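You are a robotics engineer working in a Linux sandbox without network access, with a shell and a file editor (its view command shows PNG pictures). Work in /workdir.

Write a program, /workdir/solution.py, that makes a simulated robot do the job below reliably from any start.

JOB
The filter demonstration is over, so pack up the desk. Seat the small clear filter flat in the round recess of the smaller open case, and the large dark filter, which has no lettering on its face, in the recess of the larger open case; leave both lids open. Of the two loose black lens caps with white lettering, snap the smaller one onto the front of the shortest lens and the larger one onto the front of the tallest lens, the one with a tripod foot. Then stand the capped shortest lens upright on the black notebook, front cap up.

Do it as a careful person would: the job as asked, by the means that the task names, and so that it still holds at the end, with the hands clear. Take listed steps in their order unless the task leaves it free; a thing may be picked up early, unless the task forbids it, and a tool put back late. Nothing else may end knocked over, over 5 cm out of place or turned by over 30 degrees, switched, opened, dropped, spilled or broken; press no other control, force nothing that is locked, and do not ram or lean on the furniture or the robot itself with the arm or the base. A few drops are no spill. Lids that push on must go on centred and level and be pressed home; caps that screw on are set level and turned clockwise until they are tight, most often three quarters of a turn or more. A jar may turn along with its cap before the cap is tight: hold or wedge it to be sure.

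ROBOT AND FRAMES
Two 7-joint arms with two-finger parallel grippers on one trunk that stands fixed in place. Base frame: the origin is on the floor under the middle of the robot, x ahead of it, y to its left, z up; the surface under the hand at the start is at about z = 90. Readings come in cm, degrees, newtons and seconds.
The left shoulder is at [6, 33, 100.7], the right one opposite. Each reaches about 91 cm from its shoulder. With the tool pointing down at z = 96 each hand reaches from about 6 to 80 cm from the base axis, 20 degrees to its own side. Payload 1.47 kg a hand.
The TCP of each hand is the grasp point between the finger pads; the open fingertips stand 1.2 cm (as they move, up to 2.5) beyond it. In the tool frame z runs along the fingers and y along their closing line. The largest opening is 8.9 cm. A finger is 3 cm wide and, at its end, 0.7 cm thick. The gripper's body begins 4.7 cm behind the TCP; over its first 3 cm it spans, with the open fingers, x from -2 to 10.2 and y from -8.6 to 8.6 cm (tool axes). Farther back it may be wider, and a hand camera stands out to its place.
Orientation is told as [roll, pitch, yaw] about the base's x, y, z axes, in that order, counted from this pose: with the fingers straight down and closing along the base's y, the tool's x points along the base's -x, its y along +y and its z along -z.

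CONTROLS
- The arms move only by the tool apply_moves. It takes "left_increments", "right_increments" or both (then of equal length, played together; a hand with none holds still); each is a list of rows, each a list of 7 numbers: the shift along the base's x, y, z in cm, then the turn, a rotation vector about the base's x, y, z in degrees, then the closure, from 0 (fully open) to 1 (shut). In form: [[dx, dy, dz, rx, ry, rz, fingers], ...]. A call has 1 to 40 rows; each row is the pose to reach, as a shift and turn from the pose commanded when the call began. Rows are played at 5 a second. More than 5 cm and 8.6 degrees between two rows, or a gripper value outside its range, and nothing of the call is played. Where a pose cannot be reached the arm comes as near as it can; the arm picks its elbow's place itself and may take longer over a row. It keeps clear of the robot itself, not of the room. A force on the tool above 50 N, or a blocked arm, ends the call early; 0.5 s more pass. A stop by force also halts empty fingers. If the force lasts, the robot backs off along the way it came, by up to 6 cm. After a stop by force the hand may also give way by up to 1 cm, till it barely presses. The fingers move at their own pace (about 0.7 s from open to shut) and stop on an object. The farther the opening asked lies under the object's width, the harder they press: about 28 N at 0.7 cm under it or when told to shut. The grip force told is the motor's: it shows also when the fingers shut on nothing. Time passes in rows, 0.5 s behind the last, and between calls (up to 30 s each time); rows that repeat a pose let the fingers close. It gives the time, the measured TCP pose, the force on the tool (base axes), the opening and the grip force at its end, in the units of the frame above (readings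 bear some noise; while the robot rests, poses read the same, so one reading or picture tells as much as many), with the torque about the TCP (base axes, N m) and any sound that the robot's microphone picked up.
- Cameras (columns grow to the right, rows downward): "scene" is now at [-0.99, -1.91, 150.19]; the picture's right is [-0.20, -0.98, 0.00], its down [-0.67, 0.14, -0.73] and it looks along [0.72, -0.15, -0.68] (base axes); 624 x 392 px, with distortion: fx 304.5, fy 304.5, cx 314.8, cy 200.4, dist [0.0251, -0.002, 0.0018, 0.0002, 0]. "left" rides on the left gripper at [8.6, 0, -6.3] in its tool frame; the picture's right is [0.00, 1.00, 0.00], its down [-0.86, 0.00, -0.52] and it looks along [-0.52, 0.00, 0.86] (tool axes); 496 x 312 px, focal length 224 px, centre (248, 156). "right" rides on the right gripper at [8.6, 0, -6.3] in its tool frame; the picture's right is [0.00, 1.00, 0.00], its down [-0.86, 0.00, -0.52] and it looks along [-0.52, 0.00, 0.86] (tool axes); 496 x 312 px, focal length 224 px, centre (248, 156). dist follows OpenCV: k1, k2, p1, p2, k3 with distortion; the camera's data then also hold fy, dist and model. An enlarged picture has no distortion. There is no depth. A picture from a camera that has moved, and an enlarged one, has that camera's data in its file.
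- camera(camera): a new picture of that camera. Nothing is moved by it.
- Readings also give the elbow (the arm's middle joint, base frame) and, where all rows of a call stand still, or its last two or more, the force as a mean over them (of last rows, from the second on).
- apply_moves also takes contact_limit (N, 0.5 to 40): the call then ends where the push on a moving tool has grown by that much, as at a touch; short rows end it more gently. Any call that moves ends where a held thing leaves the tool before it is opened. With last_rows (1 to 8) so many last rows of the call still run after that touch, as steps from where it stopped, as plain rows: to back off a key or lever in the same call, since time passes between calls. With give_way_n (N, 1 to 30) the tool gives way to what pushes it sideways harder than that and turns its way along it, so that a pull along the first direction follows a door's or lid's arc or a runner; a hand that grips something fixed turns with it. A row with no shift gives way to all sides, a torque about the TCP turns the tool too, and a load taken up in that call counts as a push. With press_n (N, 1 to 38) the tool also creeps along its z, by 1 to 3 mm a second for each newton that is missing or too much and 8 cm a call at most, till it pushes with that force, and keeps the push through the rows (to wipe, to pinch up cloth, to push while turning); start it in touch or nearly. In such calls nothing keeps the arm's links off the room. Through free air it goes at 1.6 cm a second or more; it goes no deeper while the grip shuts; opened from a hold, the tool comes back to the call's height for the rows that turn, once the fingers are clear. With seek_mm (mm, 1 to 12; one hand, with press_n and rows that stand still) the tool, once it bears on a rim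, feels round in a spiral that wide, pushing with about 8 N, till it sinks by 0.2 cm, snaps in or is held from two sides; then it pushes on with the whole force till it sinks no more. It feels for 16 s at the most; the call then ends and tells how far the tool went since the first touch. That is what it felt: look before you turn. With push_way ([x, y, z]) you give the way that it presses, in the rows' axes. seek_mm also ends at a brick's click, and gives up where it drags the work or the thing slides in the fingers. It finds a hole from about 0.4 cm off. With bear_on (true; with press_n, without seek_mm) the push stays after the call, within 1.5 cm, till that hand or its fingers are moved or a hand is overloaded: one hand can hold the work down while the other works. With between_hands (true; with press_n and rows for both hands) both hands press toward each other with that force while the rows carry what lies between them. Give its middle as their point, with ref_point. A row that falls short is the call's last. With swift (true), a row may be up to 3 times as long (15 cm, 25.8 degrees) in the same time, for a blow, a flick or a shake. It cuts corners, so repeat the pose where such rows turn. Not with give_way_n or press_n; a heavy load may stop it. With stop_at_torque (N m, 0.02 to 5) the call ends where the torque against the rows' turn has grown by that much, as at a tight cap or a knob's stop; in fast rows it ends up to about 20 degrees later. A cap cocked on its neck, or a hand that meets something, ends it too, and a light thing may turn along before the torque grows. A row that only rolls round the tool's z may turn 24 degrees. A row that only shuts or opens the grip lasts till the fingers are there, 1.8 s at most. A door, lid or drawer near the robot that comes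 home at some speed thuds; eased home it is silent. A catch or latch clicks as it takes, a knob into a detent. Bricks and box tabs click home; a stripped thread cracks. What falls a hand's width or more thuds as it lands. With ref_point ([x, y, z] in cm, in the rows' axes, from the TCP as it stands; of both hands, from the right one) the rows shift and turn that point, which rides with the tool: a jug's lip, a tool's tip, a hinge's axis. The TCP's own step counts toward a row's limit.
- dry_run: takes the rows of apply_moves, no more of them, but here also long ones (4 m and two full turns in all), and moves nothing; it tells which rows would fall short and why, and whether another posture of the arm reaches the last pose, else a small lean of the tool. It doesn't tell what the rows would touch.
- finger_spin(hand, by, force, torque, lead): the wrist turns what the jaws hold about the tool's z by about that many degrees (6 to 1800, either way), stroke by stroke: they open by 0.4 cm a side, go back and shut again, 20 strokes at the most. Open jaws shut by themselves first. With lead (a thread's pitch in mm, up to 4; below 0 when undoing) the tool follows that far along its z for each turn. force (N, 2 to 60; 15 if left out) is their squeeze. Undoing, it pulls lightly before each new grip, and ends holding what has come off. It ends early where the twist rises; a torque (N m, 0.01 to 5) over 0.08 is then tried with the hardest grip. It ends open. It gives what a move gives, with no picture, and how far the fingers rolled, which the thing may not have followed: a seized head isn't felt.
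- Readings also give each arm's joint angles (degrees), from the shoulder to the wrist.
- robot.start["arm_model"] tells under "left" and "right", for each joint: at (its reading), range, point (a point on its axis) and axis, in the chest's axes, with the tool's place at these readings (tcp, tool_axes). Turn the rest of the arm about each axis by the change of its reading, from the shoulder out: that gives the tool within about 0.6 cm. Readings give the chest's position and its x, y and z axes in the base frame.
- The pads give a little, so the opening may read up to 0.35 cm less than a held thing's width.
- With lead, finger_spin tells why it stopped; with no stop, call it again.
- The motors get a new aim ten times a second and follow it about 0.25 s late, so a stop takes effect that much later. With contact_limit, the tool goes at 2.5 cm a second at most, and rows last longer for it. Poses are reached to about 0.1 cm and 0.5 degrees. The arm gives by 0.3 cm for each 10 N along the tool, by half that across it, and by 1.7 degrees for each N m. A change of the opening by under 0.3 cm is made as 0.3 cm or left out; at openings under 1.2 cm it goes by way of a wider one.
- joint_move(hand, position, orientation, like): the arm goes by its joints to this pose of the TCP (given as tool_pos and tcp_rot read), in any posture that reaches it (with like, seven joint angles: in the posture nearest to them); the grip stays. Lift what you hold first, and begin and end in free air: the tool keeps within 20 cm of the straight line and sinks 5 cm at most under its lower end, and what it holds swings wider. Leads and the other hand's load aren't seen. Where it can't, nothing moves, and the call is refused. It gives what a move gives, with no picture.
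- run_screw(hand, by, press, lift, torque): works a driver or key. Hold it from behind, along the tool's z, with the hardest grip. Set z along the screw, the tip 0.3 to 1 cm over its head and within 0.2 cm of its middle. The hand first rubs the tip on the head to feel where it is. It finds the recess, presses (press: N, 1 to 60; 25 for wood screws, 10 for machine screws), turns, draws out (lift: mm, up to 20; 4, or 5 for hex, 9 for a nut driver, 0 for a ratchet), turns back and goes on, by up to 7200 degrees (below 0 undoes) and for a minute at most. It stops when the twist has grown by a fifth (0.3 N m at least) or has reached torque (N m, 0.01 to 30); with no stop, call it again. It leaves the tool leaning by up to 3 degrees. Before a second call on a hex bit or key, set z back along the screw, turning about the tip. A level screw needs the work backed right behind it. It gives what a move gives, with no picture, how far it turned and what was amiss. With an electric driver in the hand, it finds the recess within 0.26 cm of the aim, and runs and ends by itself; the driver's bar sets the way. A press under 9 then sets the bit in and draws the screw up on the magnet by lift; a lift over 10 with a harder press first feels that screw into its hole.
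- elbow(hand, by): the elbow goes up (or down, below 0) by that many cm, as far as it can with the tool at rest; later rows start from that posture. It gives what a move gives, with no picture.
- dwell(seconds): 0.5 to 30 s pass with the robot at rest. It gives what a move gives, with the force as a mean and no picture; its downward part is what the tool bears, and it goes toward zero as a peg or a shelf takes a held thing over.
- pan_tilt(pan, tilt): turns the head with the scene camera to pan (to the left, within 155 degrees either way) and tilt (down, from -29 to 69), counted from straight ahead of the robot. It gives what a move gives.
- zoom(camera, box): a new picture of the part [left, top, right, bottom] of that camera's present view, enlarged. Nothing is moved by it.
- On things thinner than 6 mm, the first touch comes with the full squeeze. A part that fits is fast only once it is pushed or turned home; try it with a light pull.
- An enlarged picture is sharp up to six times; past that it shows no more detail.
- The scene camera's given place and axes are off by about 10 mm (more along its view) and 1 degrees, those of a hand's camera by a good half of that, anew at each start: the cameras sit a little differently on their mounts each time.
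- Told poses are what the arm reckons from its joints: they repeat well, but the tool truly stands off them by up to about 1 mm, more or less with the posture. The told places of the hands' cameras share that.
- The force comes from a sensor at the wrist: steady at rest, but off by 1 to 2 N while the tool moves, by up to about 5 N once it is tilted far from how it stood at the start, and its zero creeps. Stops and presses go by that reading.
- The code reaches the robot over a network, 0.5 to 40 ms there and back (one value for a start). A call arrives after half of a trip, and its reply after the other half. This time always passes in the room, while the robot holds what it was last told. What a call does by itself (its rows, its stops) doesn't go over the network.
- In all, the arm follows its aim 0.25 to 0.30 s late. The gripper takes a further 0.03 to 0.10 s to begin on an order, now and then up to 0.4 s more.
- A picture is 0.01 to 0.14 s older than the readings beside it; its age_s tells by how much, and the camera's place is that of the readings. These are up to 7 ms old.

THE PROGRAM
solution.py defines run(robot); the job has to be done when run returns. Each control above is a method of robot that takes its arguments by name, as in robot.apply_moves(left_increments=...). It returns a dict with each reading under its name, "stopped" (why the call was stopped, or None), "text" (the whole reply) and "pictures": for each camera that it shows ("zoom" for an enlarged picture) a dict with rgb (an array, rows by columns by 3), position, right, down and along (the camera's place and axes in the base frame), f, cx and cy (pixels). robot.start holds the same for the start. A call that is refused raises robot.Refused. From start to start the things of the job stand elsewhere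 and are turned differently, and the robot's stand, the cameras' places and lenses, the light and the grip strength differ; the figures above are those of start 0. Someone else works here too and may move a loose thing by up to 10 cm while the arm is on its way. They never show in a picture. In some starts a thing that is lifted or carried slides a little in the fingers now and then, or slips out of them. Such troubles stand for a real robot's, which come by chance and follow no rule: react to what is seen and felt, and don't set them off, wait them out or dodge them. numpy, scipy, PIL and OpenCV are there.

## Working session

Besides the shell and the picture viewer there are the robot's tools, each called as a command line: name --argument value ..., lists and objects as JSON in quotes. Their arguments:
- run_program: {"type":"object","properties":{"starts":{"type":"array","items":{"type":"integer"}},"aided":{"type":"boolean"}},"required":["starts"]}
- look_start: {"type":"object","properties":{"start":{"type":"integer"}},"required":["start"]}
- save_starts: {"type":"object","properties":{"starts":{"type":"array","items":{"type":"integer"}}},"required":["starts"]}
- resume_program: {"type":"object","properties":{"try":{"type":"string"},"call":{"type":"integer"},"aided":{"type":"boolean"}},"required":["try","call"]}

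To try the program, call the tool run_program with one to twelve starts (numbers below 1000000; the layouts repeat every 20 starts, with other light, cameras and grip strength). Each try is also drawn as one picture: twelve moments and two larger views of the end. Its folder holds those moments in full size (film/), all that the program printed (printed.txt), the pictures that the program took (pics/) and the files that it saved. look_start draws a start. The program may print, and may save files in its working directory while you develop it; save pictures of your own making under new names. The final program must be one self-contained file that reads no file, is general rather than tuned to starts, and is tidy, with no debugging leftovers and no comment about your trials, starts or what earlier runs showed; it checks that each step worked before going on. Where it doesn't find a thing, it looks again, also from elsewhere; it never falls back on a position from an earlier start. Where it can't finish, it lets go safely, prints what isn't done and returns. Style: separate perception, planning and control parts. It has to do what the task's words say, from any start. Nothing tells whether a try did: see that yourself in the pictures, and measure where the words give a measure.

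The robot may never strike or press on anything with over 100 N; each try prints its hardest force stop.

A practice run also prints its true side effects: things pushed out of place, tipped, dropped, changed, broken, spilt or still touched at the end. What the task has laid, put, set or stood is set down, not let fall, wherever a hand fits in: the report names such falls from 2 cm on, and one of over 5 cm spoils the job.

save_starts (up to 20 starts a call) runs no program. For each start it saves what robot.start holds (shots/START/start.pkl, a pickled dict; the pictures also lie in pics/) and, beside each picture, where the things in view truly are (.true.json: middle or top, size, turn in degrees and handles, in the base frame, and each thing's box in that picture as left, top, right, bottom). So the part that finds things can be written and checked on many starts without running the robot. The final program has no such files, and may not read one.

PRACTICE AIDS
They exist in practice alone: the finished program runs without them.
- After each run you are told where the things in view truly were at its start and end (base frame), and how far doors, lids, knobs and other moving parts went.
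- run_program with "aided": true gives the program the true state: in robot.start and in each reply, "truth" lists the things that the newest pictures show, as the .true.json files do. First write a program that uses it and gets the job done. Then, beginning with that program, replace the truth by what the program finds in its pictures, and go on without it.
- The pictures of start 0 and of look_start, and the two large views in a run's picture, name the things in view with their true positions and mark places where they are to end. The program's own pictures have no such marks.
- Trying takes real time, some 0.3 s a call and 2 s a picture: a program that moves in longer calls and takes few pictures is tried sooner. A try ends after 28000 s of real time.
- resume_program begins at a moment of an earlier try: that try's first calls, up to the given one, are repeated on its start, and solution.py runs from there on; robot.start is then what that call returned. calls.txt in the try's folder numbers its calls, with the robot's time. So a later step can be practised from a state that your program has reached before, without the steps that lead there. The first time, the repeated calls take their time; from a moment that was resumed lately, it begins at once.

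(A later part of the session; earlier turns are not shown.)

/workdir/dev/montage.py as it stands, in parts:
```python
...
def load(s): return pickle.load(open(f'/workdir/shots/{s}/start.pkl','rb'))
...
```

View /workdir/view/s0.png

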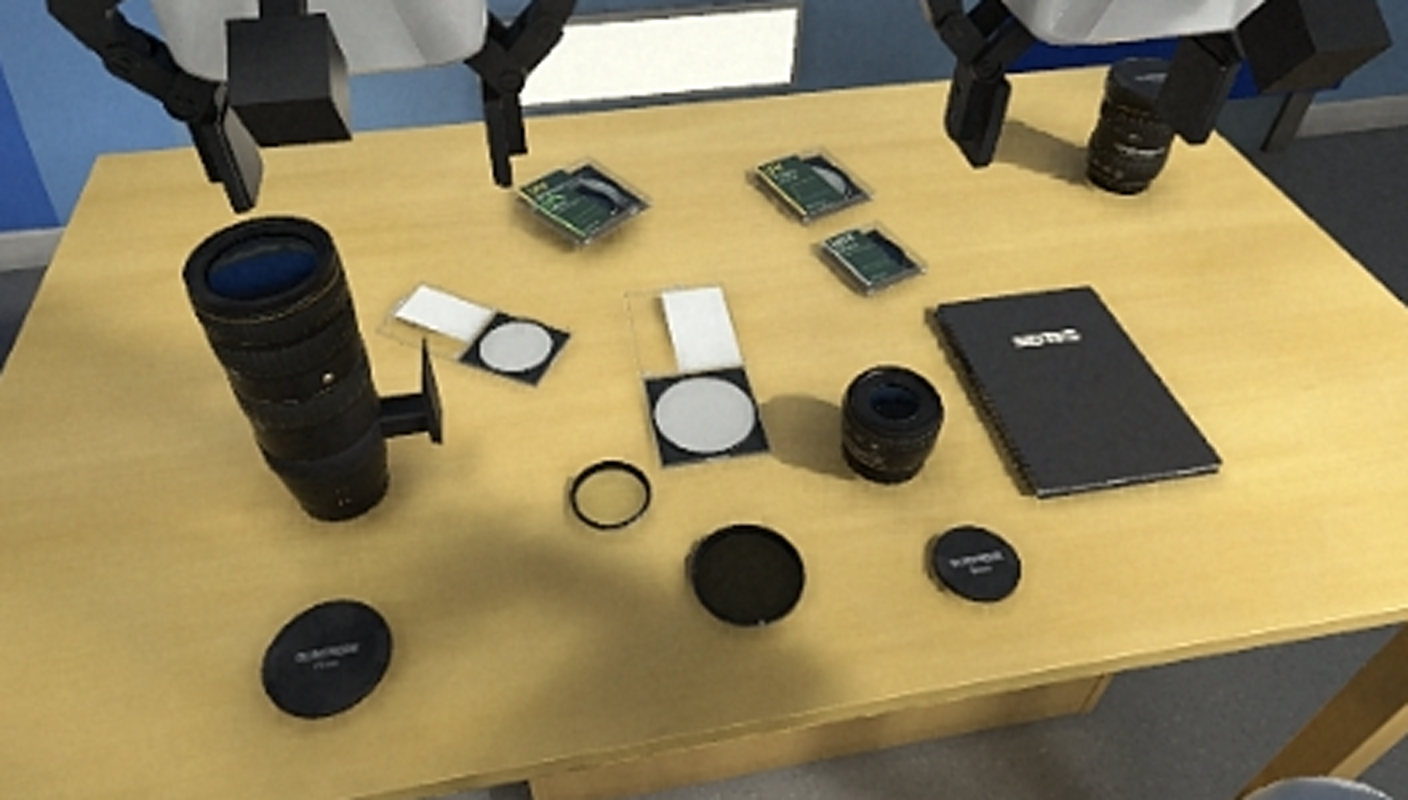

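View /workdir/view/m0.png

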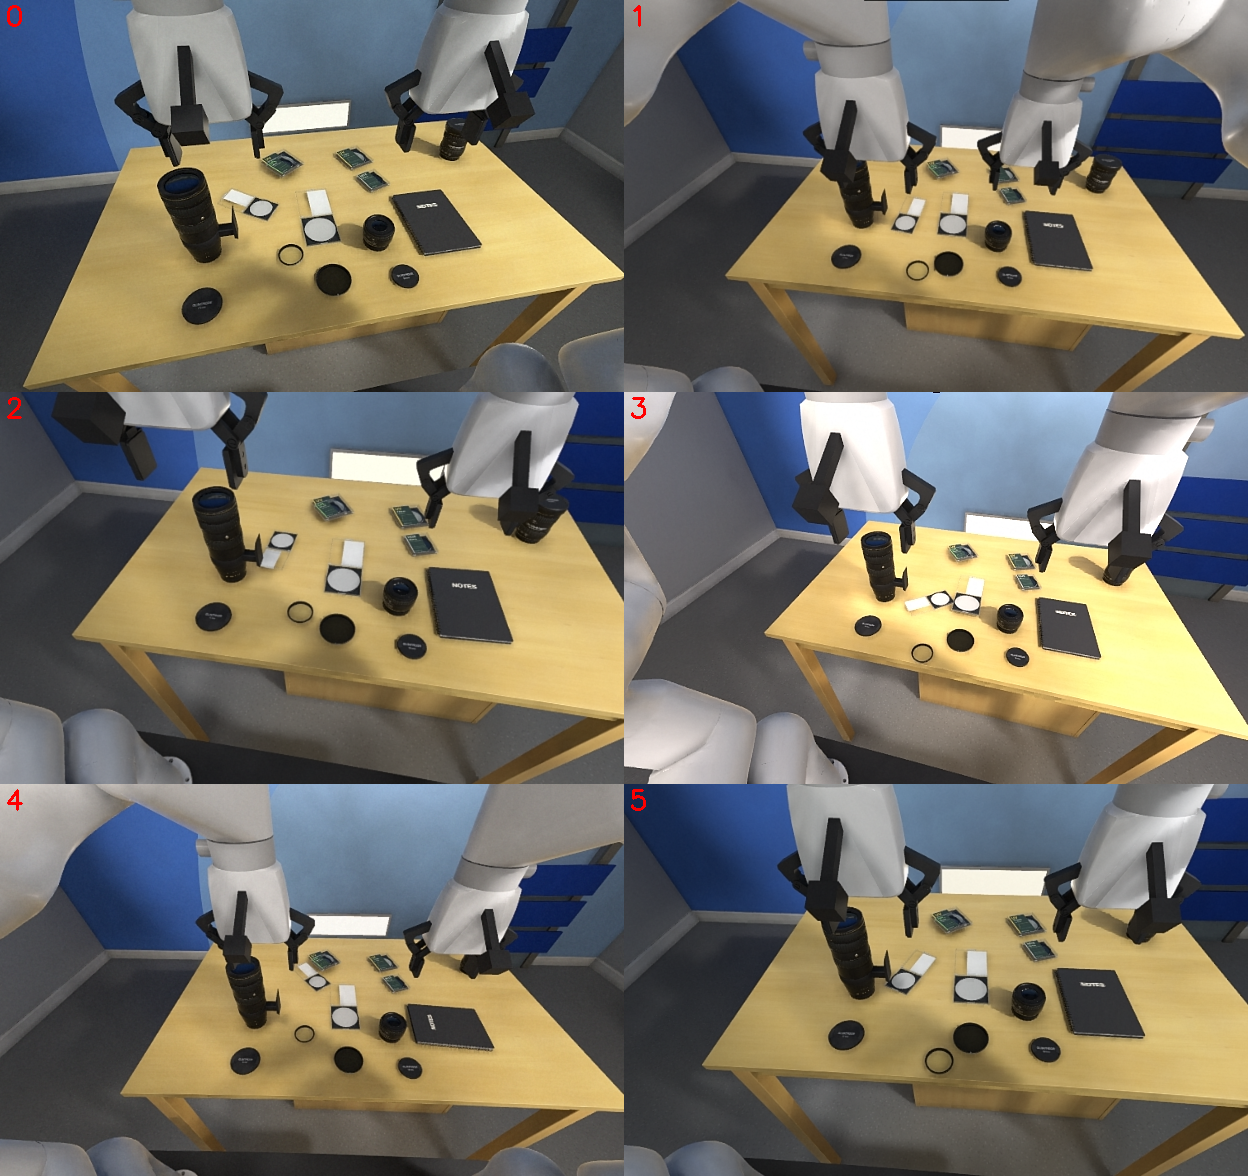

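View /workdir/view/m1.png

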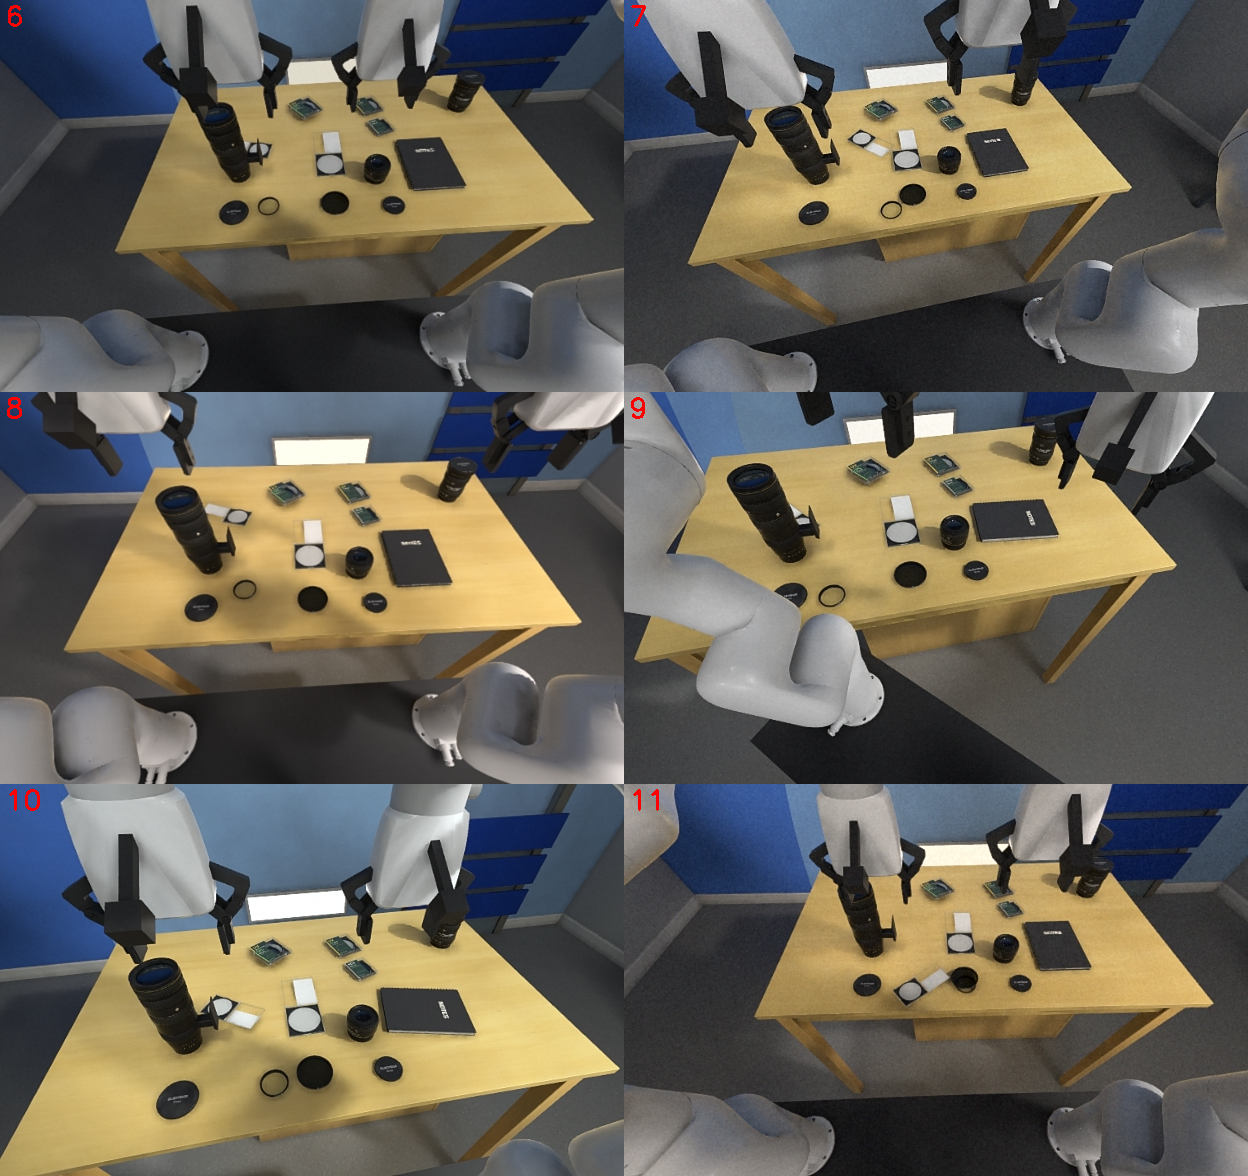

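View /workdir/view/m2.png

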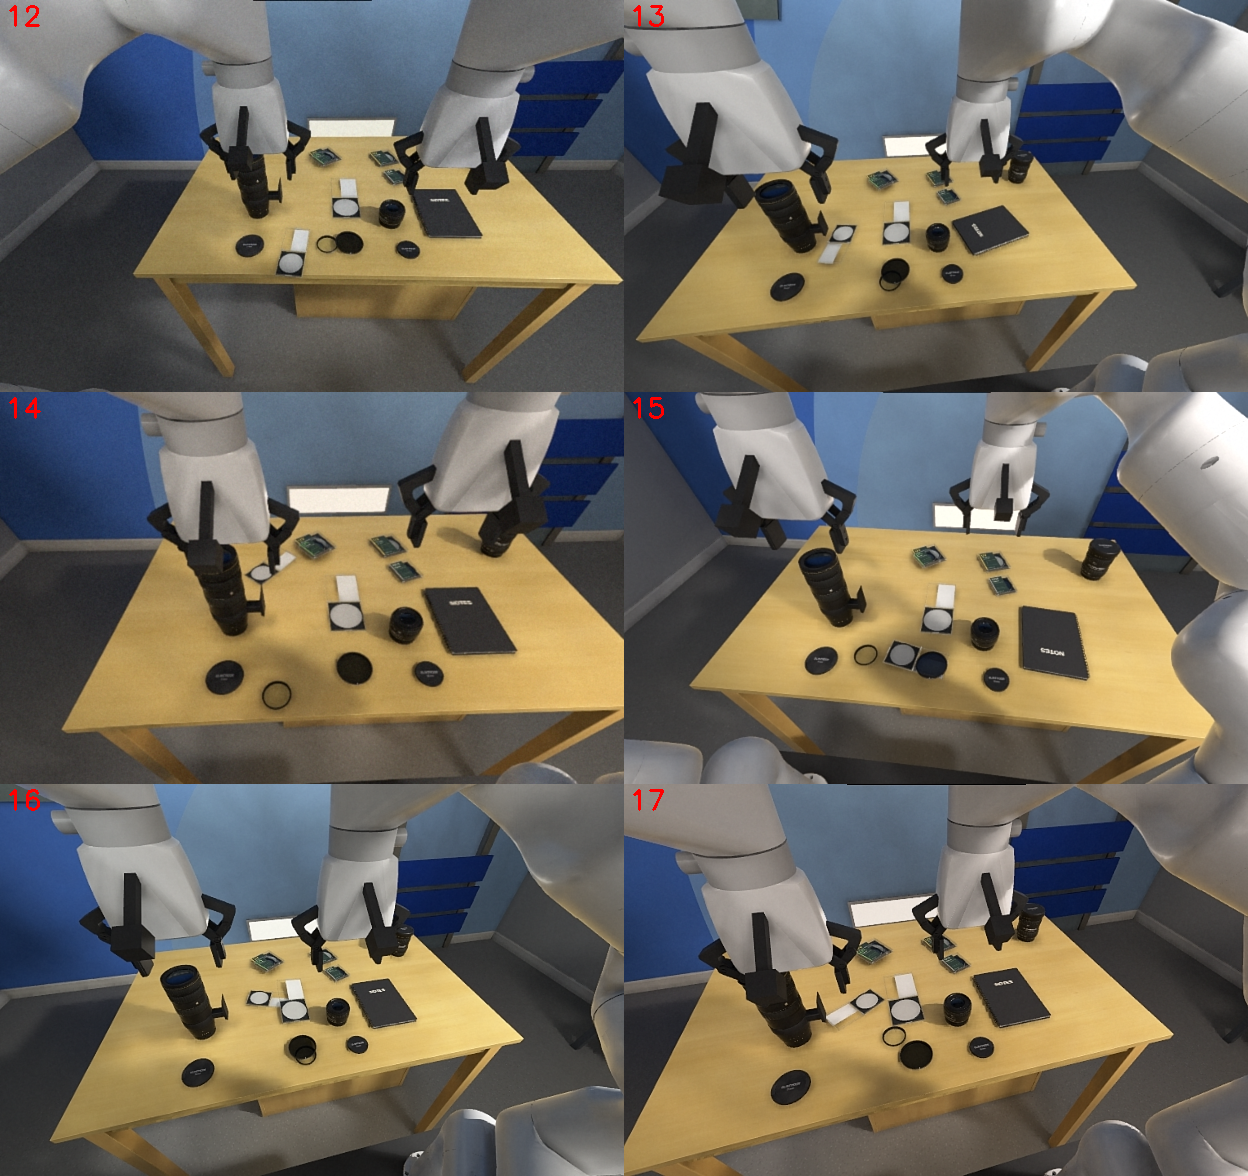

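```bash
cd /workdir; python3 - <<'EOF'
import json,pickle,cv2,numpy as np
def T(s):
    T={}
    for c in ('scene','left','right'):
        for t in json.load(open(f'/workdir/shots/{s}/pics/000_{c}.true.json'))['things']: T.setdefault(t['name'],t)
    return T
for s in (3,7,11,12,13,15,16,18,19):
    t=T(s)
    print(s)
    for n,v in t.items():
        if 'filter' in n: print('   ',{k:x for k,x in v.items() if k!='box'})
def proj(p,X):
    d=np.array(X)-p['position']; z=d@p['along']
    return p['cx']+p['f']*(d@p['right'])/z, p['cy']+p['f']*(d@p['down'])/z
ims=[]
for s in (3,7,11,12,13,15,16,18,19):
    d=pickle.load(open(f'/workdir/shots/{s}/start.pkl','rb'))['pictures']
    t=T(s); c=(np.array(t['77mm polarizing filter']['centre'])+np.array(t['58mm UV filter case']['top']))/2
    p=d['scene']; u,v=proj(p,c); u=int(u);v=int(v)
    im=cv2.resize(p['rgb'][v-55:v+55,u-70:u+70,::-1],(490,385),interpolation=cv2.INTER_CUBIC)
    cv2.putText(im,str(s),(5,25),0,0.9,(0,0,255),2); ims.append(im)
cv2.imwrite('view/a.png',np.vstack([np.hstack(ims[i:i+3]) for i in (0,3,6)]))
EOF
```

```text
3
    {'name': '58mm UV filter', 'centre': [37.3, 16.5, 90.3], 'size': [6.0, 6.0, 0.7], 'yaw': -123.0, 'tilt': 0, 'foot_top_z': [90.0, 90.7]}
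    {'name': '58mm UV filter case', 'top': [59.4, 16.4, 90.3], 'size': [6.7, 7.4], 'yaw': -141.0}
    {'name': '77mm polarizing filter', 'centre': [44.0, 7.0, 90.2], 'size': [7.9, 7.9, 0.5], 'yaw': -90.0, 'tilt': 0, 'foot_top_z': [90.0, 90.5]}
    {'name': '77mm polarizing filter case', 'top': [59.0, 7.3, 90.9], 'size': [8.6, 9.3], 'yaw': 90.0}
7
    {'name': '58mm UV filter', 'centre': [39.7, 3.7, 90.3], 'size': [6.0, 6.0, 0.7], 'yaw': -165.0, 'tilt': 0, 'foot_top_z': [90.0, 90.7]}
    {'name': '58mm UV filter case', 'top': [72.5, 11.3, 90.7], 'size': [6.7, 7.4], 'yaw': -43.0}
    {'name': '77mm polarizing filter', 'centre': [44.0, -3.0, 90.2], 'size': [7.9, 7.9, 0.5], 'yaw': -90.0, 'tilt': 0, 'foot_top_z': [90.0, 90.5]}
    {'name': '77mm polarizing filter case', 'top': [58.9, -3.1, 90.6], 'size': [8.6, 9.3], 'yaw': 91.0}
11
    {'name': '58mm UV filter', 'centre': [42.2, -8.2, 90.3], 'size': [6.0, 6.0, 0.7], 'yaw': -135.0, 'tilt': 0, 'foot_top_z': [90.0, 90.7]}
    {'name': '58mm UV filter case', 'top': [40.3, 7.6, 90.3], 'size': [6.7, 7.4], 'yaw': 36.0}
    {'name': '77mm polarizing filter', 'centre': [44.0, -8.0, 90.9], 'size': [7.9, 7.9, 0.5], 'yaw': -90.0, 'tilt': 0, 'foot_top_z': [90.7, 91.2]}
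    {'name': '77mm polarizing filter case', 'top': [59.0, -8.0, 90.3], 'size': [8.6, 9.3], 'yaw': 90.0}
    {'name': '58mm UV filter case lid', 'centre': [44.9, 1.2, 90.5], 'handles': [[47.2, -1.9, 91.1]], 'moves': 'turns', 'axis': [0.81, 0.59, 0.0], 'pivot': [42.6, 4.5, 90.7], 'now': 175.0, 'shut_open': [0.0, 175.0]}
12
    {'name': '58mm UV filter', 'centre': [48.7, -1.8, 90.3], 'size': [6.0, 6.0, 0.7], 'yaw': -75.0, 'tilt': 0, 'foot_top_z': [90.0, 90.7]}
    {'name': '58mm UV filter case', 'top': [42.2, 7.9, 90.3], 'size': [6.7, 7.4], 'yaw': 84.0}
    {'name': '77mm polarizing filter', 'centre': [49.0, -8.0, 90.6], 'size': [7.9, 7.9, 0.5], 'yaw': -90.0, 'tilt': 6, 'foot_top_z': [90.0, 91.2]}
    {'name': '77mm polarizing filter case', 'top': [64.0, -8.0, 90.3], 'size': [8.6, 9.3], 'yaw': 90.0}
    {'name': '58mm UV filter case lid', 'centre': [50.0, 7.1, 90.5], 'handles': [[53.9, 6.7, 91.1]], 'moves': 'turns', 'axis': [0.1, 1.0, 0.0], 'pivot': [46.1, 7.5, 90.7], 'now': 175.0, 'shut_open': [0.0, 175.0]}
13
    {'name': '58mm UV filter', 'centre': [36.7, 8.2, 90.3], 'size': [6.0, 6.0, 0.7], 'yaw': 56.0, 'tilt': 0, 'foot_top_z': [90.0, 90.7]}
    {'name': '58mm UV filter case', 'top': [55.4, 24.2, 90.3], 'size': [6.7, 7.4], 'yaw': -98.0}
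    {'name': '77mm polarizing filter', 'centre': [39.2, 6.9, 90.9], 'size': [7.9, 7.9, 0.5], 'yaw': -90.0, 'tilt': 0, 'foot_top_z': [90.7, 91.2]}
    {'name': '77mm polarizing filter case', 'top': [54.0, 7.0, 90.3], 'size': [8.6, 9.3], 'yaw': 90.0}
15
    {'name': '58mm UV filter', 'centre': [35.6, 24.3, 90.3], 'size': [6.0, 6.0, 0.7], 'yaw': 82.0, 'tilt': 0, 'foot_top_z': [90.0, 90.7]}
    {'name': '58mm UV filter case', 'top': [36.3, 14.8, 90.7], 'size': [6.7, 7.4], 'yaw': -10.0}
    {'name': '77mm polarizing filter', 'centre': [33.9, 6.9, 90.9], 'size': [7.9, 7.9, 0.5], 'yaw': -90.0, 'tilt': 7, 'foot_top_z': [90.0, 91.7]}
    {'name': '77mm polarizing filter case', 'top': [49.0, 7.0, 90.3], 'size': [8.6, 9.3], 'yaw': 90.0}
    {'name': '58mm UV filter case lid', 'centre': [34.9, 7.0, 90.2], 'handles': [[34.2, 3.1, 90.4]], 'moves': 'turns', 'axis': [0.98, -0.18, 0.0], 'pivot': [35.6, 10.9, 90.7], 'now': 175.0, 'shut_open': [0.0, 175.0]}
16
    {'name': '58mm UV filter', 'centre': [36.8, -8.5, 90.3], 'size': [6.0, 6.0, 0.7], 'yaw': 44.0, 'tilt': 0, 'foot_top_z': [90.0, 90.7]}
    {'name': '58mm UV filter case', 'top': [62.5, 2.9, 90.7], 'size': [6.7, 7.4], 'yaw': -16.0}
    {'name': '77mm polarizing filter', 'centre': [39.2, -8.0, 90.9], 'size': [7.9, 7.9, 0.5], 'yaw': -89.0, 'tilt': 0, 'foot_top_z': [90.7, 91.2]}
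    {'name': '77mm polarizing filter case', 'top': [54.0, -8.1, 90.9], 'size': [8.6, 9.3], 'yaw': 90.0}
18
    {'name': '58mm UV filter', 'centre': [42.0, 0.7, 90.3], 'size': [6.0, 6.0, 0.7], 'yaw': -147.0, 'tilt': 0, 'foot_top_z': [90.0, 90.7]}
    {'name': '58mm UV filter case', 'top': [64.4, -5.5, 90.3], 'size': [6.7, 7.4], 'yaw': -176.0}
    {'name': '77mm polarizing filter', 'centre': [39.0, -13.0, 90.2], 'size': [7.9, 7.9, 0.5], 'yaw': -90.0, 'tilt': 0, 'foot_top_z': [90.0, 90.5]}
    {'name': '77mm polarizing filter case', 'top': [54.0, -12.8, 90.6], 'size': [8.6, 9.3], 'yaw': 91.0}
19
    {'name': '58mm UV filter', 'centre': [33.3, -1.3, 90.3], 'size': [6.0, 6.0, 0.7], 'yaw': 156.0, 'tilt': 0, 'foot_top_z': [90.0, 90.7]}
    {'name': '58mm UV filter case', 'top': [62.1, 4.4, 90.7], 'size': [6.7, 7.4], 'yaw': -55.0}
    {'name': '77mm polarizing filter', 'centre': [34.0, -8.0, 90.5], 'size': [7.9, 7.9, 0.5], 'yaw': -90.0, 'tilt': 4, 'foot_top_z': [89.9, 91.0]}
    {'name': '77mm polarizing filter case', 'top': [48.7, -8.4, 90.7], 'size': [8.6, 9.3], 'yaw': 92.0}
```

View /workdir/view/a.png

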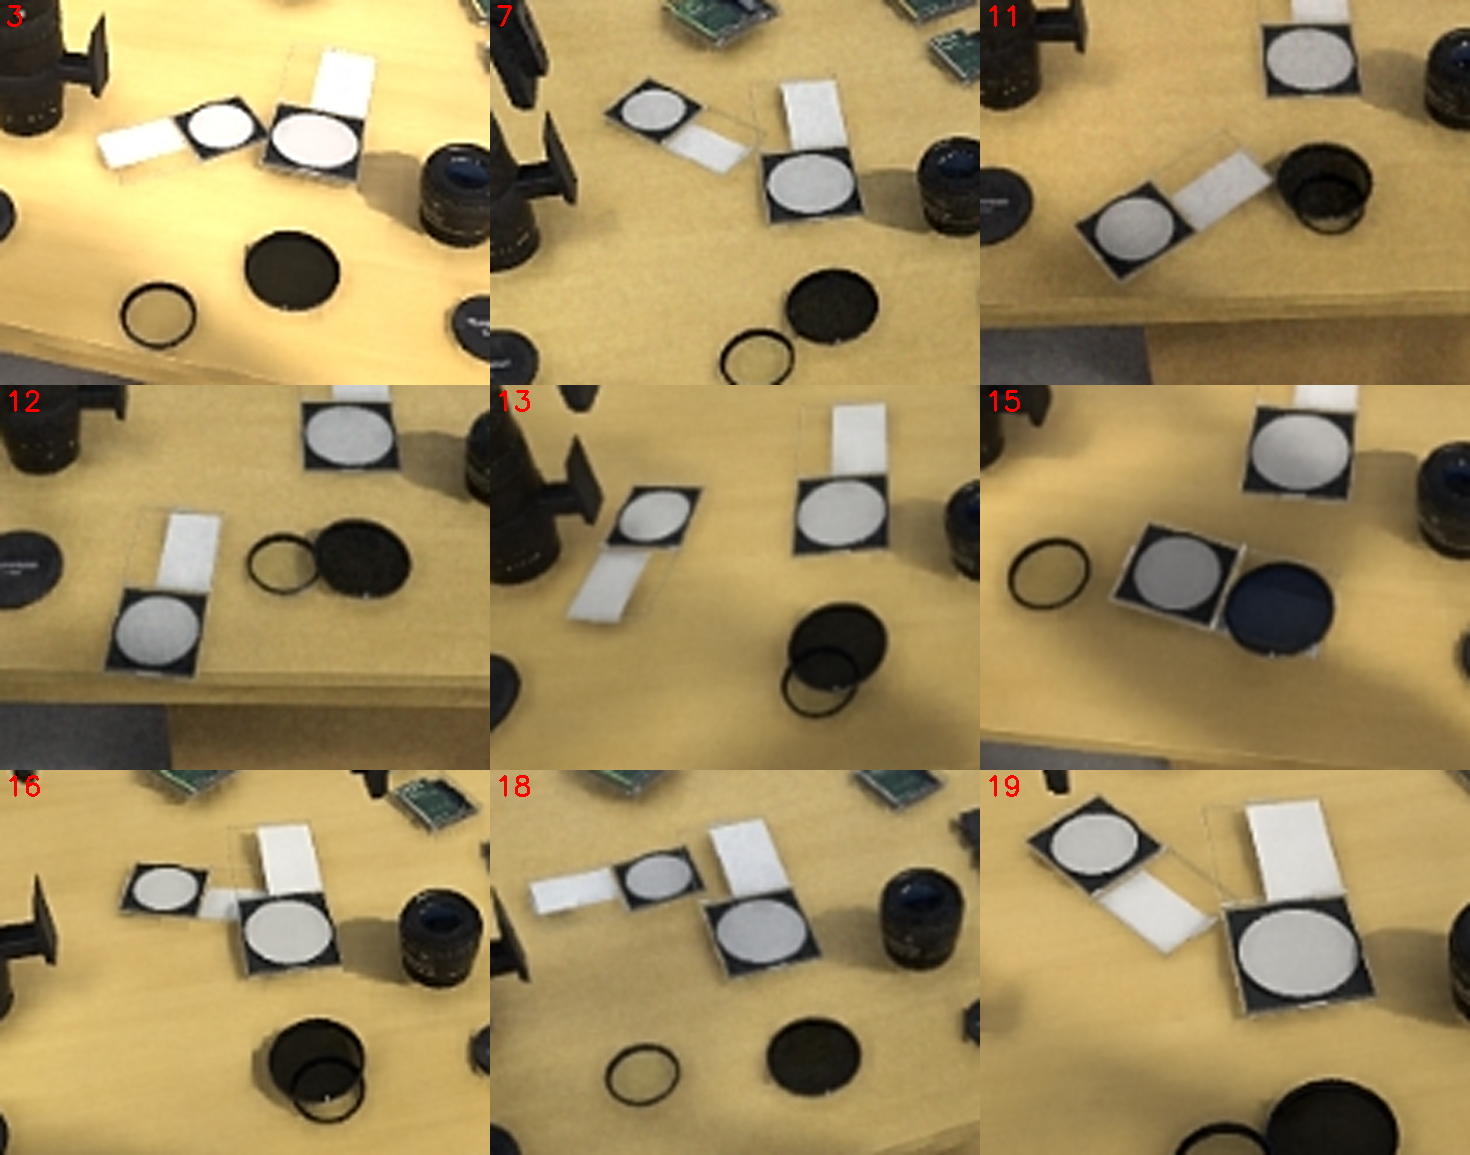

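```bash
cd /workdir; cat > dev/xlib.py <<'EOF'
import numpy as np, pickle, os, cv2
from scipy.spatial.transform import Rotation as Rot
R0=np.diag([-1.,1,-1])
def Rof(rpy): return Rot.from_euler('xyz',rpy,degrees=True).as_matrix()@R0
class X:
    def __init__(s,robot):
        s.r=robot; s.last=robot.start; s.cl={'left':0.,'right':0.}
        s.cmd={h:(np.array(robot.start[h+'_tool_pos']),Rof(robot.start[h+'_tcp_rot'])) for h in ('left','right')}
        s.T={}; s.upd(robot.start); s.log=[]
    def upd(s,r):
        if 'left_tool_pos' in r: s.last=r
        t=r.get('truth')
        if t:
            if isinstance(t,dict) and 'things' in t: t=t['things']
            for x in t: s.T[x['name']]=x
        return r
    def pos(s,h): return np.array(s.last[h+'_tool_pos'])
    def R(s,h): return Rof(s.last[h+'_tcp_rot'])
    def go(s,h,p=None,rpy=None,cl=None,step=4.0,hold=0,turn=None,**kw):
        p0,Ra=s.cmd[h]
        p=p0 if p is None else np.array(p,float)
        Rb=Ra if rpy is None else Rof(rpy)
        rv=Rot.from_matrix(Rb@Ra.T).as_rotvec(degrees=True)
        if turn is not None: rv=np.array([0,0,turn],float); Rb=Rot.from_rotvec(rv,degrees=True).as_matrix()@Ra
        if cl is not None: s.cl[h]=cl
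        n=int(max(1,np.ceil(np.linalg.norm(p-p0)/step),np.ceil(np.linalg.norm(rv)/8)))
        rows=[[*((p-p0)*k/n),*(rv*k/n),s.cl[h]] for k in range(1,n+1)]
        rows+=[rows[-1]]*hold
        r=s.upd(s.r.apply_moves(**{h+'_increments':[[float(v) for v in x] for x in rows]},**kw))
        if r['stopped'] or kw.get('press_n'): s.cmd[h]=(s.pos(h),s.R(h))
        else: s.cmd[h]=(p,Rb)
        return r
    def snap(s,cam,box=None,tag=''):
        r=s.r.zoom(camera=cam,box=box) if box else s.r.camera(camera=cam)
        s.upd(r)
        p=r['pictures']['zoom' if box else cam]
        s.log.append(dict(tag=tag,cam=cam,box=box,pic=p,read={k:v for k,v in s.last.items() if k not in('pictures','truth')},T=dict(s.T)))
        return p
    def save(s,n): pickle.dump(s.log,open(n,'wb'))
def proj(p,X):
    d=np.array(X)-p['position']; z=d@p['along']
    return p['cx']+p['f']*(d@p['right'])/z, p['cy']+p['f']*(d@p['down'])/z
EOF
cat > solution.py <<'EOF'
import sys,os,time
sys.path.insert(0,'/workdir/dev')
import numpy as np
from xlib import *
def run(robot):
    print(os.getcwd(), os.listdir('.'), [m for m in dir(robot) if m[0]!='_'])
    print(type(robot.start['truth']), str(robot.start['truth'])[:300])
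    x=X(robot)
    r=robot.dry_run(left_increments=[[10,0,-10,0,0,0,0],[10,0,-10,0,0,-100,0],[80,0,-10,0,0,0,0]])
    print({k:v for k,v in r.items() if k not in('truth',)})
    r=x.go('right',[35,-45,128]); print(r['text'],list(r.keys()),list(r['pictures'].keys()))
    def look(h,name,z,tag,zt=None):
        t=x.T[name]; c=np.array(t.get('centre',t.get('top')))
        if zt: c[2]=zt
        x.go(h,[x.cmd[h][0][0],x.cmd[h][0][1],max(z,x.cmd[h][0][2])])
        x.go(h,[c[0],c[1],x.cmd[h][0][2]])
        x.go(h,[c[0],c[1],z])
        p=x.snap(h,tag=tag)
        u,v=proj(p,c); d=np.linalg.norm(c-p['position']); w=7*p['f']/d
        box=[max(0,int(u-w)),max(0,int(v-w)),min(496,int(u+w)),min(312,int(v+w))]
        q=x.snap(h,box,tag); print(tag,box,q['rgb'].shape,{k:v for k,v in q.items() if k!='rgb'})
    look('left','telephoto zoom lens',120,'tele',112.2)
    look('left','58mm UV filter',98,'uv')
    look('left','77mm polarizing filter',98,'pol')
    look('left','77mm polarizing filter case',98,'case77')
    look('left','58mm UV filter case',98,'case58')
    x.go('left',[45,-4,100])
    # fingertip heights
    x.go('left',[33,1,100])
    for cl in (0,0.1,0.2,0.3,0.4,0.6,1.0):
        x.go('left',[33,1,93.5],cl=cl,hold=2)
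        r=x.go('left',[33,1,90.5],step=0.15,contact_limit=3)
        print(cl,r['left_finger_gap'],r['left_tool_pos'],r['left_force'],r['stopped'],r['time_s'])
        if cl==0: print(r['text'])
        r=x.upd(robot.dwell(seconds=0.5)); print('   ',r['left_tool_pos'],r['left_force'])
    x.go('left',[33,1,120],cl=0)
    x.go('left',[33,25,125])
    look('right','standard prime front cap',98,'cap')
    look('right','standard prime lens',103,'prime',96.3)
    x.save('x1.pkl')
EOF
```

```text
(no output)
```

run_program --starts '[0]' --aided true

```text
start 0: the program ran to its end; ended at 71 s after 62 calls; force stops 0; side effects: none; picture: runs/002_start0/film.png
truly, at the start (base frame, cm): 58mm UV filter middle [42.4, -4.5, 90.3], turned -67.0 degrees; 58mm UV filter case top [59.4, 1.5, 90.3], turned 147.0 degrees; 77mm polarizing filter middle [34.0, -13.0, 90.2], turned -90.0 degrees; 77mm polarizing filter case top [49.0, -13.0, 90.3], turned 90.0 degrees; standard prime lens middle [43.0, -26.0, 93.6], turned -90.0 degrees; telephoto zoom lens middle [47.0, 15.0, 101.5], turned -90.0 degrees; standard prime rear cap middle [43.0, -26.0, 90.7], turned -90.0 degrees; notebook middle [47.0, -43.0, 90.6], turned -90.0 degrees; telephoto lens focus ring middle [47.0, 15.0, 107.3], turned to 0.0 degrees (shut 0.0, open 110.0); telephoto lens zoom ring middle [47.0, 15.0, 102.5], turned to 0.0 degrees (shut 0.0, open 80.0); standard lens focus ring middle [43.0, -26.0, 94.9], turned to 0.0 degrees (shut 0.0, open 110.0); tripod collar middle [47.0, 13.6, 97.2], turned to 0.0 degrees (shut 0.0, open 90.0); standard prime front cap middle [32.0, -29.0, 90.4], turned -90.0 degrees; 77mm polarizer ring middle [34.0, -13.0, 90.6], turned to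 -0.0 degrees (shut 0.0, open 360.0); telephoto zoom front cap middle [33.0, 15.0, 90.4], turned -90.0 degrees; telephoto zoom rear cap middle [47.0, 15.0, 90.7], turned -90.0 degrees
truly, at the end (base frame, cm): 58mm UV filter middle [42.4, -4.5, 90.3], turned -67.0 degrees; 58mm UV filter case top [59.4, 1.5, 90.3], turned 147.0 degrees; 77mm polarizing filter middle [34.0, -13.0, 90.2], turned -90.0 degrees; 77mm polarizing filter case top [49.0, -13.0, 90.3], turned 90.0 degrees; standard prime lens middle [43.0, -26.0, 93.6], turned -90.0 degrees; telephoto zoom lens middle [47.0, 15.0, 101.5], turned -90.0 degrees; standard prime rear cap middle [43.0, -26.0, 90.7], turned -90.0 degrees; notebook middle [47.0, -43.0, 90.6], turned -90.0 degrees; standard lens focus ring middle [43.0, -26.0, 94.9], turned to 0.0 degrees (shut 0.0, open 110.0); standard prime front cap middle [32.0, -29.0, 90.4], turned -90.0 degrees; 77mm polarizing filter case middle [49.0, -13.0, 90.4], turned 90.0 degrees; 77mm polarizer ring middle [34.0, -13.0, 90.6], turned to -0.0 degrees (shut 0.0, open 360.0); 77mm polarizing filter case lid middle [58.8, -13.0, 90.6], turned to 175.0 degrees (shut 0.0, open 175.0); telephoto lens focus ring middle [47.0, 15.0, 107.3], turned to 0.0 degrees (shut 0.0, open 110.0); 58mm neutral density filter case lid middle [65.4, -32.6, 91.2], turned to -0.0 degrees (shut 0.0, open 175.0); 58mm neutral density filter middle [65.3, -32.6, 90.6], turned -46.0 degrees
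truly, parts that move: telephoto lens focus ring turns from 0 (shut) to 110 (open) degrees: 0 at the start, 0 to 0 on the way, 0 at the end; telephoto lens zoom ring turns from 0 (shut) to 80 (open) degrees: 0 at the start, 0 to 0 on the way, 0 at the end; standard lens focus ring turns from 0 (shut) to 110 (open) degrees: 0 at the start, 0 to 0 on the way, 0 at the end; tripod collar turns from 0 (shut) to 90 (open) degrees: 0 at the start, 0 to 0 on the way, 0 at the end; 77mm polarizer ring turns from 0 (shut) to 360 (open) degrees: -0 at the start, -0 to -0 on the way, -0 at the end; 58mm UV filter case lid turns from 0 (shut) to 175 (open) degrees: 175 at the start, 175 to 175 on the way, 175 at the end; focus hold button slides from 0 (shut) to 1 (open) mm: -0 at the start, -0 to -0 on the way, -0 at the end; 77mm polarizing filter case lid turns from 0 (shut) to 175 (open) degrees: 175 at the start, 175 to 175 on the way, 175 at the end
5.6]
left joints allow a turn about the tool's z of: [40.0, -310.0]
chest position: [-0.02, -0.01, 100.72]
chest axes: [[1.0, 0.0, 0.0], [0.0, 1.0, 0.0], [0.0, 0.0, 1.0]]
head pan, tilt: [-11.7, 42.8]
stopped in row 17 (left hand): the force on the tool changed by as much as was asked; the commanded pose now lies on the row's line, as far along as the tool got
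    [33.01, 0.99, 91.24] [-0.1, 0.1, 0.1]
0.1 8.0 [32.97, 0.98, 91.58] [-0.1, -0.1, 0.3] stopped in row 15 (left hand): the force on the tool changed by as much as was asked; the commanded pose now lies on the row's line, as far along as the tool got 33.5
    [32.97, 0.99, 91.58] [-0.3, -0.1, 0.0]
0.2 7.07 [33.04, 1.04, 91.89] [0.0, 0.2, 0.4] stopped in row 13 (left hand): the force on the tool changed by as much as was asked; the commanded pose now lies on the row's line, as far along as the tool got 38.9
    [33.04, 1.04, 91.89] [0.1, 0.3, 0.2]
0.3 6.27 [32.99, 1.02, 92.07] [0.1, 0.1, 0.4] stopped in row 11 (left hand): the force on the tool changed by as much as was asked; the commanded pose now lies on the row's line, as far along as the tool got 43.9
    [32.99, 1.02, 92.08] [0.0, -0.1, 0.2]
0.4 5.38 [32.98, 0.96, 92.23] [-0.2, 0.1, 0.3] stopped in row 10 (left hand): the force on the tool changed by as much as was asked; the commanded pose now lies on the row's line, as far along as the tool got 48.7
    [32.98, 0.96, 92.23] [-0.1, 0.0, -0.1]
0.6 3.55 [32.98, 1.04, 92.45] [0.1, 0.0, 0.7] stopped in row 9 (left hand): the force on the tool changed by as much as was asked; the commanded pose now lies on the row's line, as far along as the tool got 53.4
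    [32.98, 1.05, 92.46] [-0.1, 0.3, 0.2]
1.0 0.0 [33.01, 0.95, 92.44] [0.2, 0.2, 0.4] stopped in row 9 (left hand): the force on the tool changed by as much as was asked; the commanded pose now lies on the row's line, as far along as the tool got 58.0
    [33.01, 0.95, 92.44] [-0.1, 0.2, 0.1]
cap [152, 64, 344, 255] (312, 496, 3) {'position': array([ 23.3 , -29.02, 104.3 ]), 'right': array([-2.e-04,  1.e+00, -5.e-04]), 'down': array([8.571e-01, 4.000e-04, 5.153e-01]), 'along': array([ 5.153e-01, -3.000e-04, -8.571e-01]), 'f': 366.4, 'cx': 248.0, 'cy': 150.3, 'age_s': 0.07}
prime [148, 65, 349, 266] (312, 496, 3) {'position': array([ 34.36, -26.06, 109.3 ]), 'right': array([-1.e-04,  1.e+00, -1.e-04]), 'down': array([8.562e-01, 2.000e-04, 5.165e-01]), 'along': array([ 0.5166, -0.    , -0.8562]), 'f': 348.2, 'cx': 247.2, 'cy': 141.3, 'age_s': 0.09}
```

```bash
cd /workdir; ls runs/002_start0 runs/002_start0/pics | head -60; head -c 6000 runs/002_start0/printed.txt; cat runs/002_start0/calls.txt | head -12; ls
```

```text
runs/002_start0:
calls.txt
film
film.png
pics
printed.txt
solution.py
x1.pkl

runs/002_start0/pics:
000_left.json
000_left.png
000_right.json
000_right.png
000_scene.json
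000_scene.png
007_left.json
007_left.png
008_zoom.json
008_zoom.png
012_left.json
012_left.png
013_zoom.json
013_zoom.png
018_left.json
018_left.png
019_zoom.json
019_zoom.png
024_left.json
024_left.png
025_zoom.json
025_zoom.png
029_left.json
029_left.png
030_zoom.json
030_zoom.png
068_right.json
068_right.png
069_zoom.json
069_zoom.png
073_right.json
073_right.png
074_zoom.json
074_zoom.png
/workdir/runs/002_start0 ['.link', 'solution.py', 'printed.txt', 'pics'] ['Refused', 'start']
<class 'list'> [{'name': '58mm UV filter', 'centre': [42.4, -4.5, 90.3], 'size': [6.0, 6.0, 0.7], 'yaw': -67.0, 'tilt': 0, 'foot_top_z': [90.0, 90.7]}, {'name': '58mm UV filter case', 'top': [59.4, 1.5, 90.3], 'size': [6.7, 7.4], 'yaw': 147.0}, {'name': '77mm polarizing filter', 'centre': [34.0, -13.0, 90.2], 'siz
{'stopped': None, 'text': 'left hand would fall short: row 2, 3 (row 2: joint 7 at its end (1 is at the shoulder); short by 0.2 cm and 17.0 degrees; no clear posture reaches the last pose from here)', 'left hand would fall short': 'row 2, 3 (row 2: joint 7 at its end (1 is at the shoulder); short by 0.2 cm and 17.0 degrees; no clear posture reaches the last pose from here)', 'pictures': {}}
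time_s: 1.8
left_tool_pos: [31.7, 4.51, 128.42]
left_tcp_rot: [0.0, -0.1, 0.0]
left_force: [-0.1, 0.0, -0.2]
left_ft_torque: [0.0, -0.02, 0.0]
left_finger_gap: 8.9
left_gripper_force: 0.1
left_joint angles: [33.3, -2.2, 13.9, 64.2, 0.6, 117.9, -132.6]
left_elbow: [8.62, 29.79, 130.19]
right_tool_pos: [34.97, -44.94, 128.02]
right_tcp_rot: [0.2, 0.1, 0.1]
right_force: [0.0, 0.8, 0.1]
right_ft_torque: [-0.1, 0.01, 0.0]
right_finger_gap: 8.9
right_gripper_force: 0.0
right_joint angles: [75.7, -40.1, -42.3, 75.8, -34.5, 130.6, -163.2]
right_elbow: [5.5, -49.31, 125.6]
right joints allow a turn about the tool's z of: [360.0, -40.0]
chest position: [-0.02, -0.0, 100.72]
chest axes: [[1.0, 0.0, 0.0], [0.0, 1.0, -0.0001], [0.0, 0.0001, 1.0]]
head pan, tilt: [-11.7, 42.8] ['stopped', 'text', 'time_s', 'left_tool_pos', 'left_tcp_rot', 'left_force', 'left_ft_torque', 'left_finger_gap', 'left_gripper_force', 'left_joint angles', 'left_elbow', 'right_tool_pos', 'right_tcp_rot', 'right_force', 'right_ft_torque', 'right_finger_gap', 'right_gripper_force', 'right_joint angles', 'right_elbow', "right joints allow a turn about the tool's z of", 'chest position', 'chest axes', 'head pan, tilt', 'truth', 'pictures'] []
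tele [152, 61, 341, 251] (312, 496, 3) {'position': array([ 38.4 ,  15.09, 126.34]), 'right': array([ 0.e+00,  1.e+00, -5.e-04]), 'down': array([8.556e-01, 2.000e-04, 5.176e-01]), 'along': array([ 5.176e-01, -4.000e-04, -8.556e-01]), 'f': 368.3, 'cx': 250.5, 'cy': 156.0, 'age_s': 0.104}
uv [151, 61, 343, 253] (312, 496, 3) {'position': array([ 33.81,  -4.45, 104.28]), 'right': array([2.e-04, 1.e+00, 0.e+00]), 'down': array([ 8.559e-01, -2.000e-04,  5.172e-01]), 'along': array([ 5.172e-01, -1.000e-04, -8.559e-01]), 'f': 364.5, 'cx': 249.6, 'cy': 154.4, 'age_s': 0.093}
pol [152, 61, 342, 251] (312, 496, 3) {'position': array([ 25.43, -12.97, 104.34]), 'right': array([ 2.0e-04,  1.0e+00, -1.4e-03]), 'down': array([8.555e-01, 6.000e-04, 5.178e-01]), 'along': array([ 0.5178, -0.0014, -0.8555]), 'f': 368.3, 'cx': 249.6, 'cy': 156.0, 'age_s': 0.102}
case77 [151, 62, 343, 254] (312, 496, 3) {'position': array([ 40.39, -12.96, 104.28]), 'right': array([-1.0e-04,  1.0e+00, -1.2e-03]), 'down': array([8.555e-01, 8.000e-04, 5.179e-01]), 'along': array([ 0.5179, -0.001 , -0.8555]), 'f': 364.5, 'cx': 249.6, 'cy': 152.8, 'age_s': 0.102}
case58 [151, 62, 343, 254] (312, 496, 3) {'position': array([ 50.77,   1.53, 104.3 ]), 'right': array([ 2.e-04,  1.e+00, -1.e-03]), 'down': array([8.554e-01, 3.000e-04, 5.180e-01]), 'along': array([ 0.518 , -0.001 , -0.8554]), 'f': 364.5, 'cx': 249.6, 'cy': 152.8, 'age_s': 0.105}
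0 8.9 [33.01, 0.99, 91.23] [-0.1, 0.0, 0.4] stopped in row 17 (left hand): the force on the tool changed by as much as was asked; the commanded pose now lies on the row's line, as far along as the tool got 27.8
time_s: 27.8
left_tool_pos: [33.01, 0.99, 91.23]
left_tcp_rot: [0.0, 0.0, 0.0]
left_force: [-0.1, 0.0, 0.4]
left_ft_torque: [0.0, -0.02, 0.0]
left_finger_gap: 8.9
left_gripper_force: 0.4
left_joint angles: [29.1, -6.2, 20.3, 132.9, 2.7, 52.9, -132.3]
left_elbow: [6.6, 30.6, 130.4]
right_tool_pos: [35.0, -45.03, 127.99]
right_tcp_rot: [0.0, 0.1, 0.0]
right_force: [-0.2, 0.2, -0.4]
right_ft_torque: [-0.02, -0.03, -0.01]
right_finger_gap: 8.9
right_gripper_force: 0.1
right_joint angles: [75.6, -40.1, -42.2, 76.0, -34.6, 130.5, -163.3]
right_elbow: [5.5, -49.31, 125.6]
left joints allow a turn about the tool's z of: [40.0, -310.0]
chest position: [-0.02, -0.01, 100.72]
chest axes: [[1.0, 0.0, 0.0], [0.0, 1.0, 0.0], [0.0, 0.0, 1.0]]
head pan, tilt: [-11.7, 42.8]
stopped in row 17 (left hand): the force on the tool changed by as much as was asked; the commanded pose now lies on the row's line, as far along as the tool got
    [33.01, 0.99, 91.24] [-0.1, 0.1, 0.1]
0.1 8.0 [32.97, 0.98, 91.58] [-0.1, -0.1, 0.3] stopped in row 15 (left hand): the force on the tool changed by as much as was asked; the commanded pose now lies on the row's line, as far along as the tool got 33.5
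    [32.97, 0.99, 91.58] [-0.3, -0.1, 0.0]
0.2 7.07 [33.04, 1.04, 91.89] [0.0, 0.2, 0.4] stopped in row 13 (left hand): the force on the tool changed by as much as was asked; the commanded pose now lies on the row's line, as far along as the tool got 38.9
    [33.04, 1.04, 91.89] [0.1, 0.3, 0.2]
0.3 6.27 [32.99, 1.02, 92.07] [0.1, 0.1, 0.4] stopped in row 11 (left hand): the force on the tool changed by as much as was asked; the commanded pose now lies on the row's line, as far along as the tool got 43.9
    [32.99, 1.02, 92.08] [0.0, -0.1, 0.2]
0.4 5.38 [32.98, 0.96, 92.23] [-0.2, 0.1, 0.3] stopped in row 10 (left hand): the force on the tool changed by as much as was asked; the commanded pose now lies on the row's line, as far along as the tool got 48.7
    [32.98, 0.96, 92.23] [-0.1, 0.0, -0.1]
0.6 3.55 [32.98, 1.04, 92.45] [0.1, 0.0, 0.7] stopped in row 9 (left hand): the force on the tool changed by as much as was asked; the commanded pose now lies on the row's line, as far along as the tool got 53.4
    [32.98, 1.05, 92.46] [-0.1, 0.3, 0.2]
1.0 0.0 [33.01, 0.95, 92.44] [0.2, 0.2, 0.4] stopped in row 9 (left hand): the force on the tool 1 0.0 s dry_run
2 1.8 s apply_moves
3 2.6 s apply_moves
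4 4.4 s apply_moves
5 5.6 s apply_moves
6 5.6 s camera
7 5.7 s zoom
8 6.5 s apply_moves
9 8.2 s apply_moves
10 10.1 s apply_moves
11 10.1 s camera
12 10.1 s zoom
dev
pics
runs
shots
solution.py
start0
view
```

```bash
cd /workdir; python3 - <<'EOF'
import pickle,cv2,numpy as np
L=pickle.load(open('runs/002_start0/x1.pkl','rb'))
ims=[l['pic']['rgb'][:,:,::-1] for l in L if l['box']]+[L[2]['pic']['rgb'][:,:,::-1]]
ims=[cv2.resize(i,None,fx=1.5,fy=1.5,interpolation=cv2.INTER_CUBIC) for i in ims]
cv2.imwrite('view/a.png',np.vstack([np.hstack(ims[i:i+2]) for i in (0,2,4,6)]))
EOF
```

```text
(no output)
```

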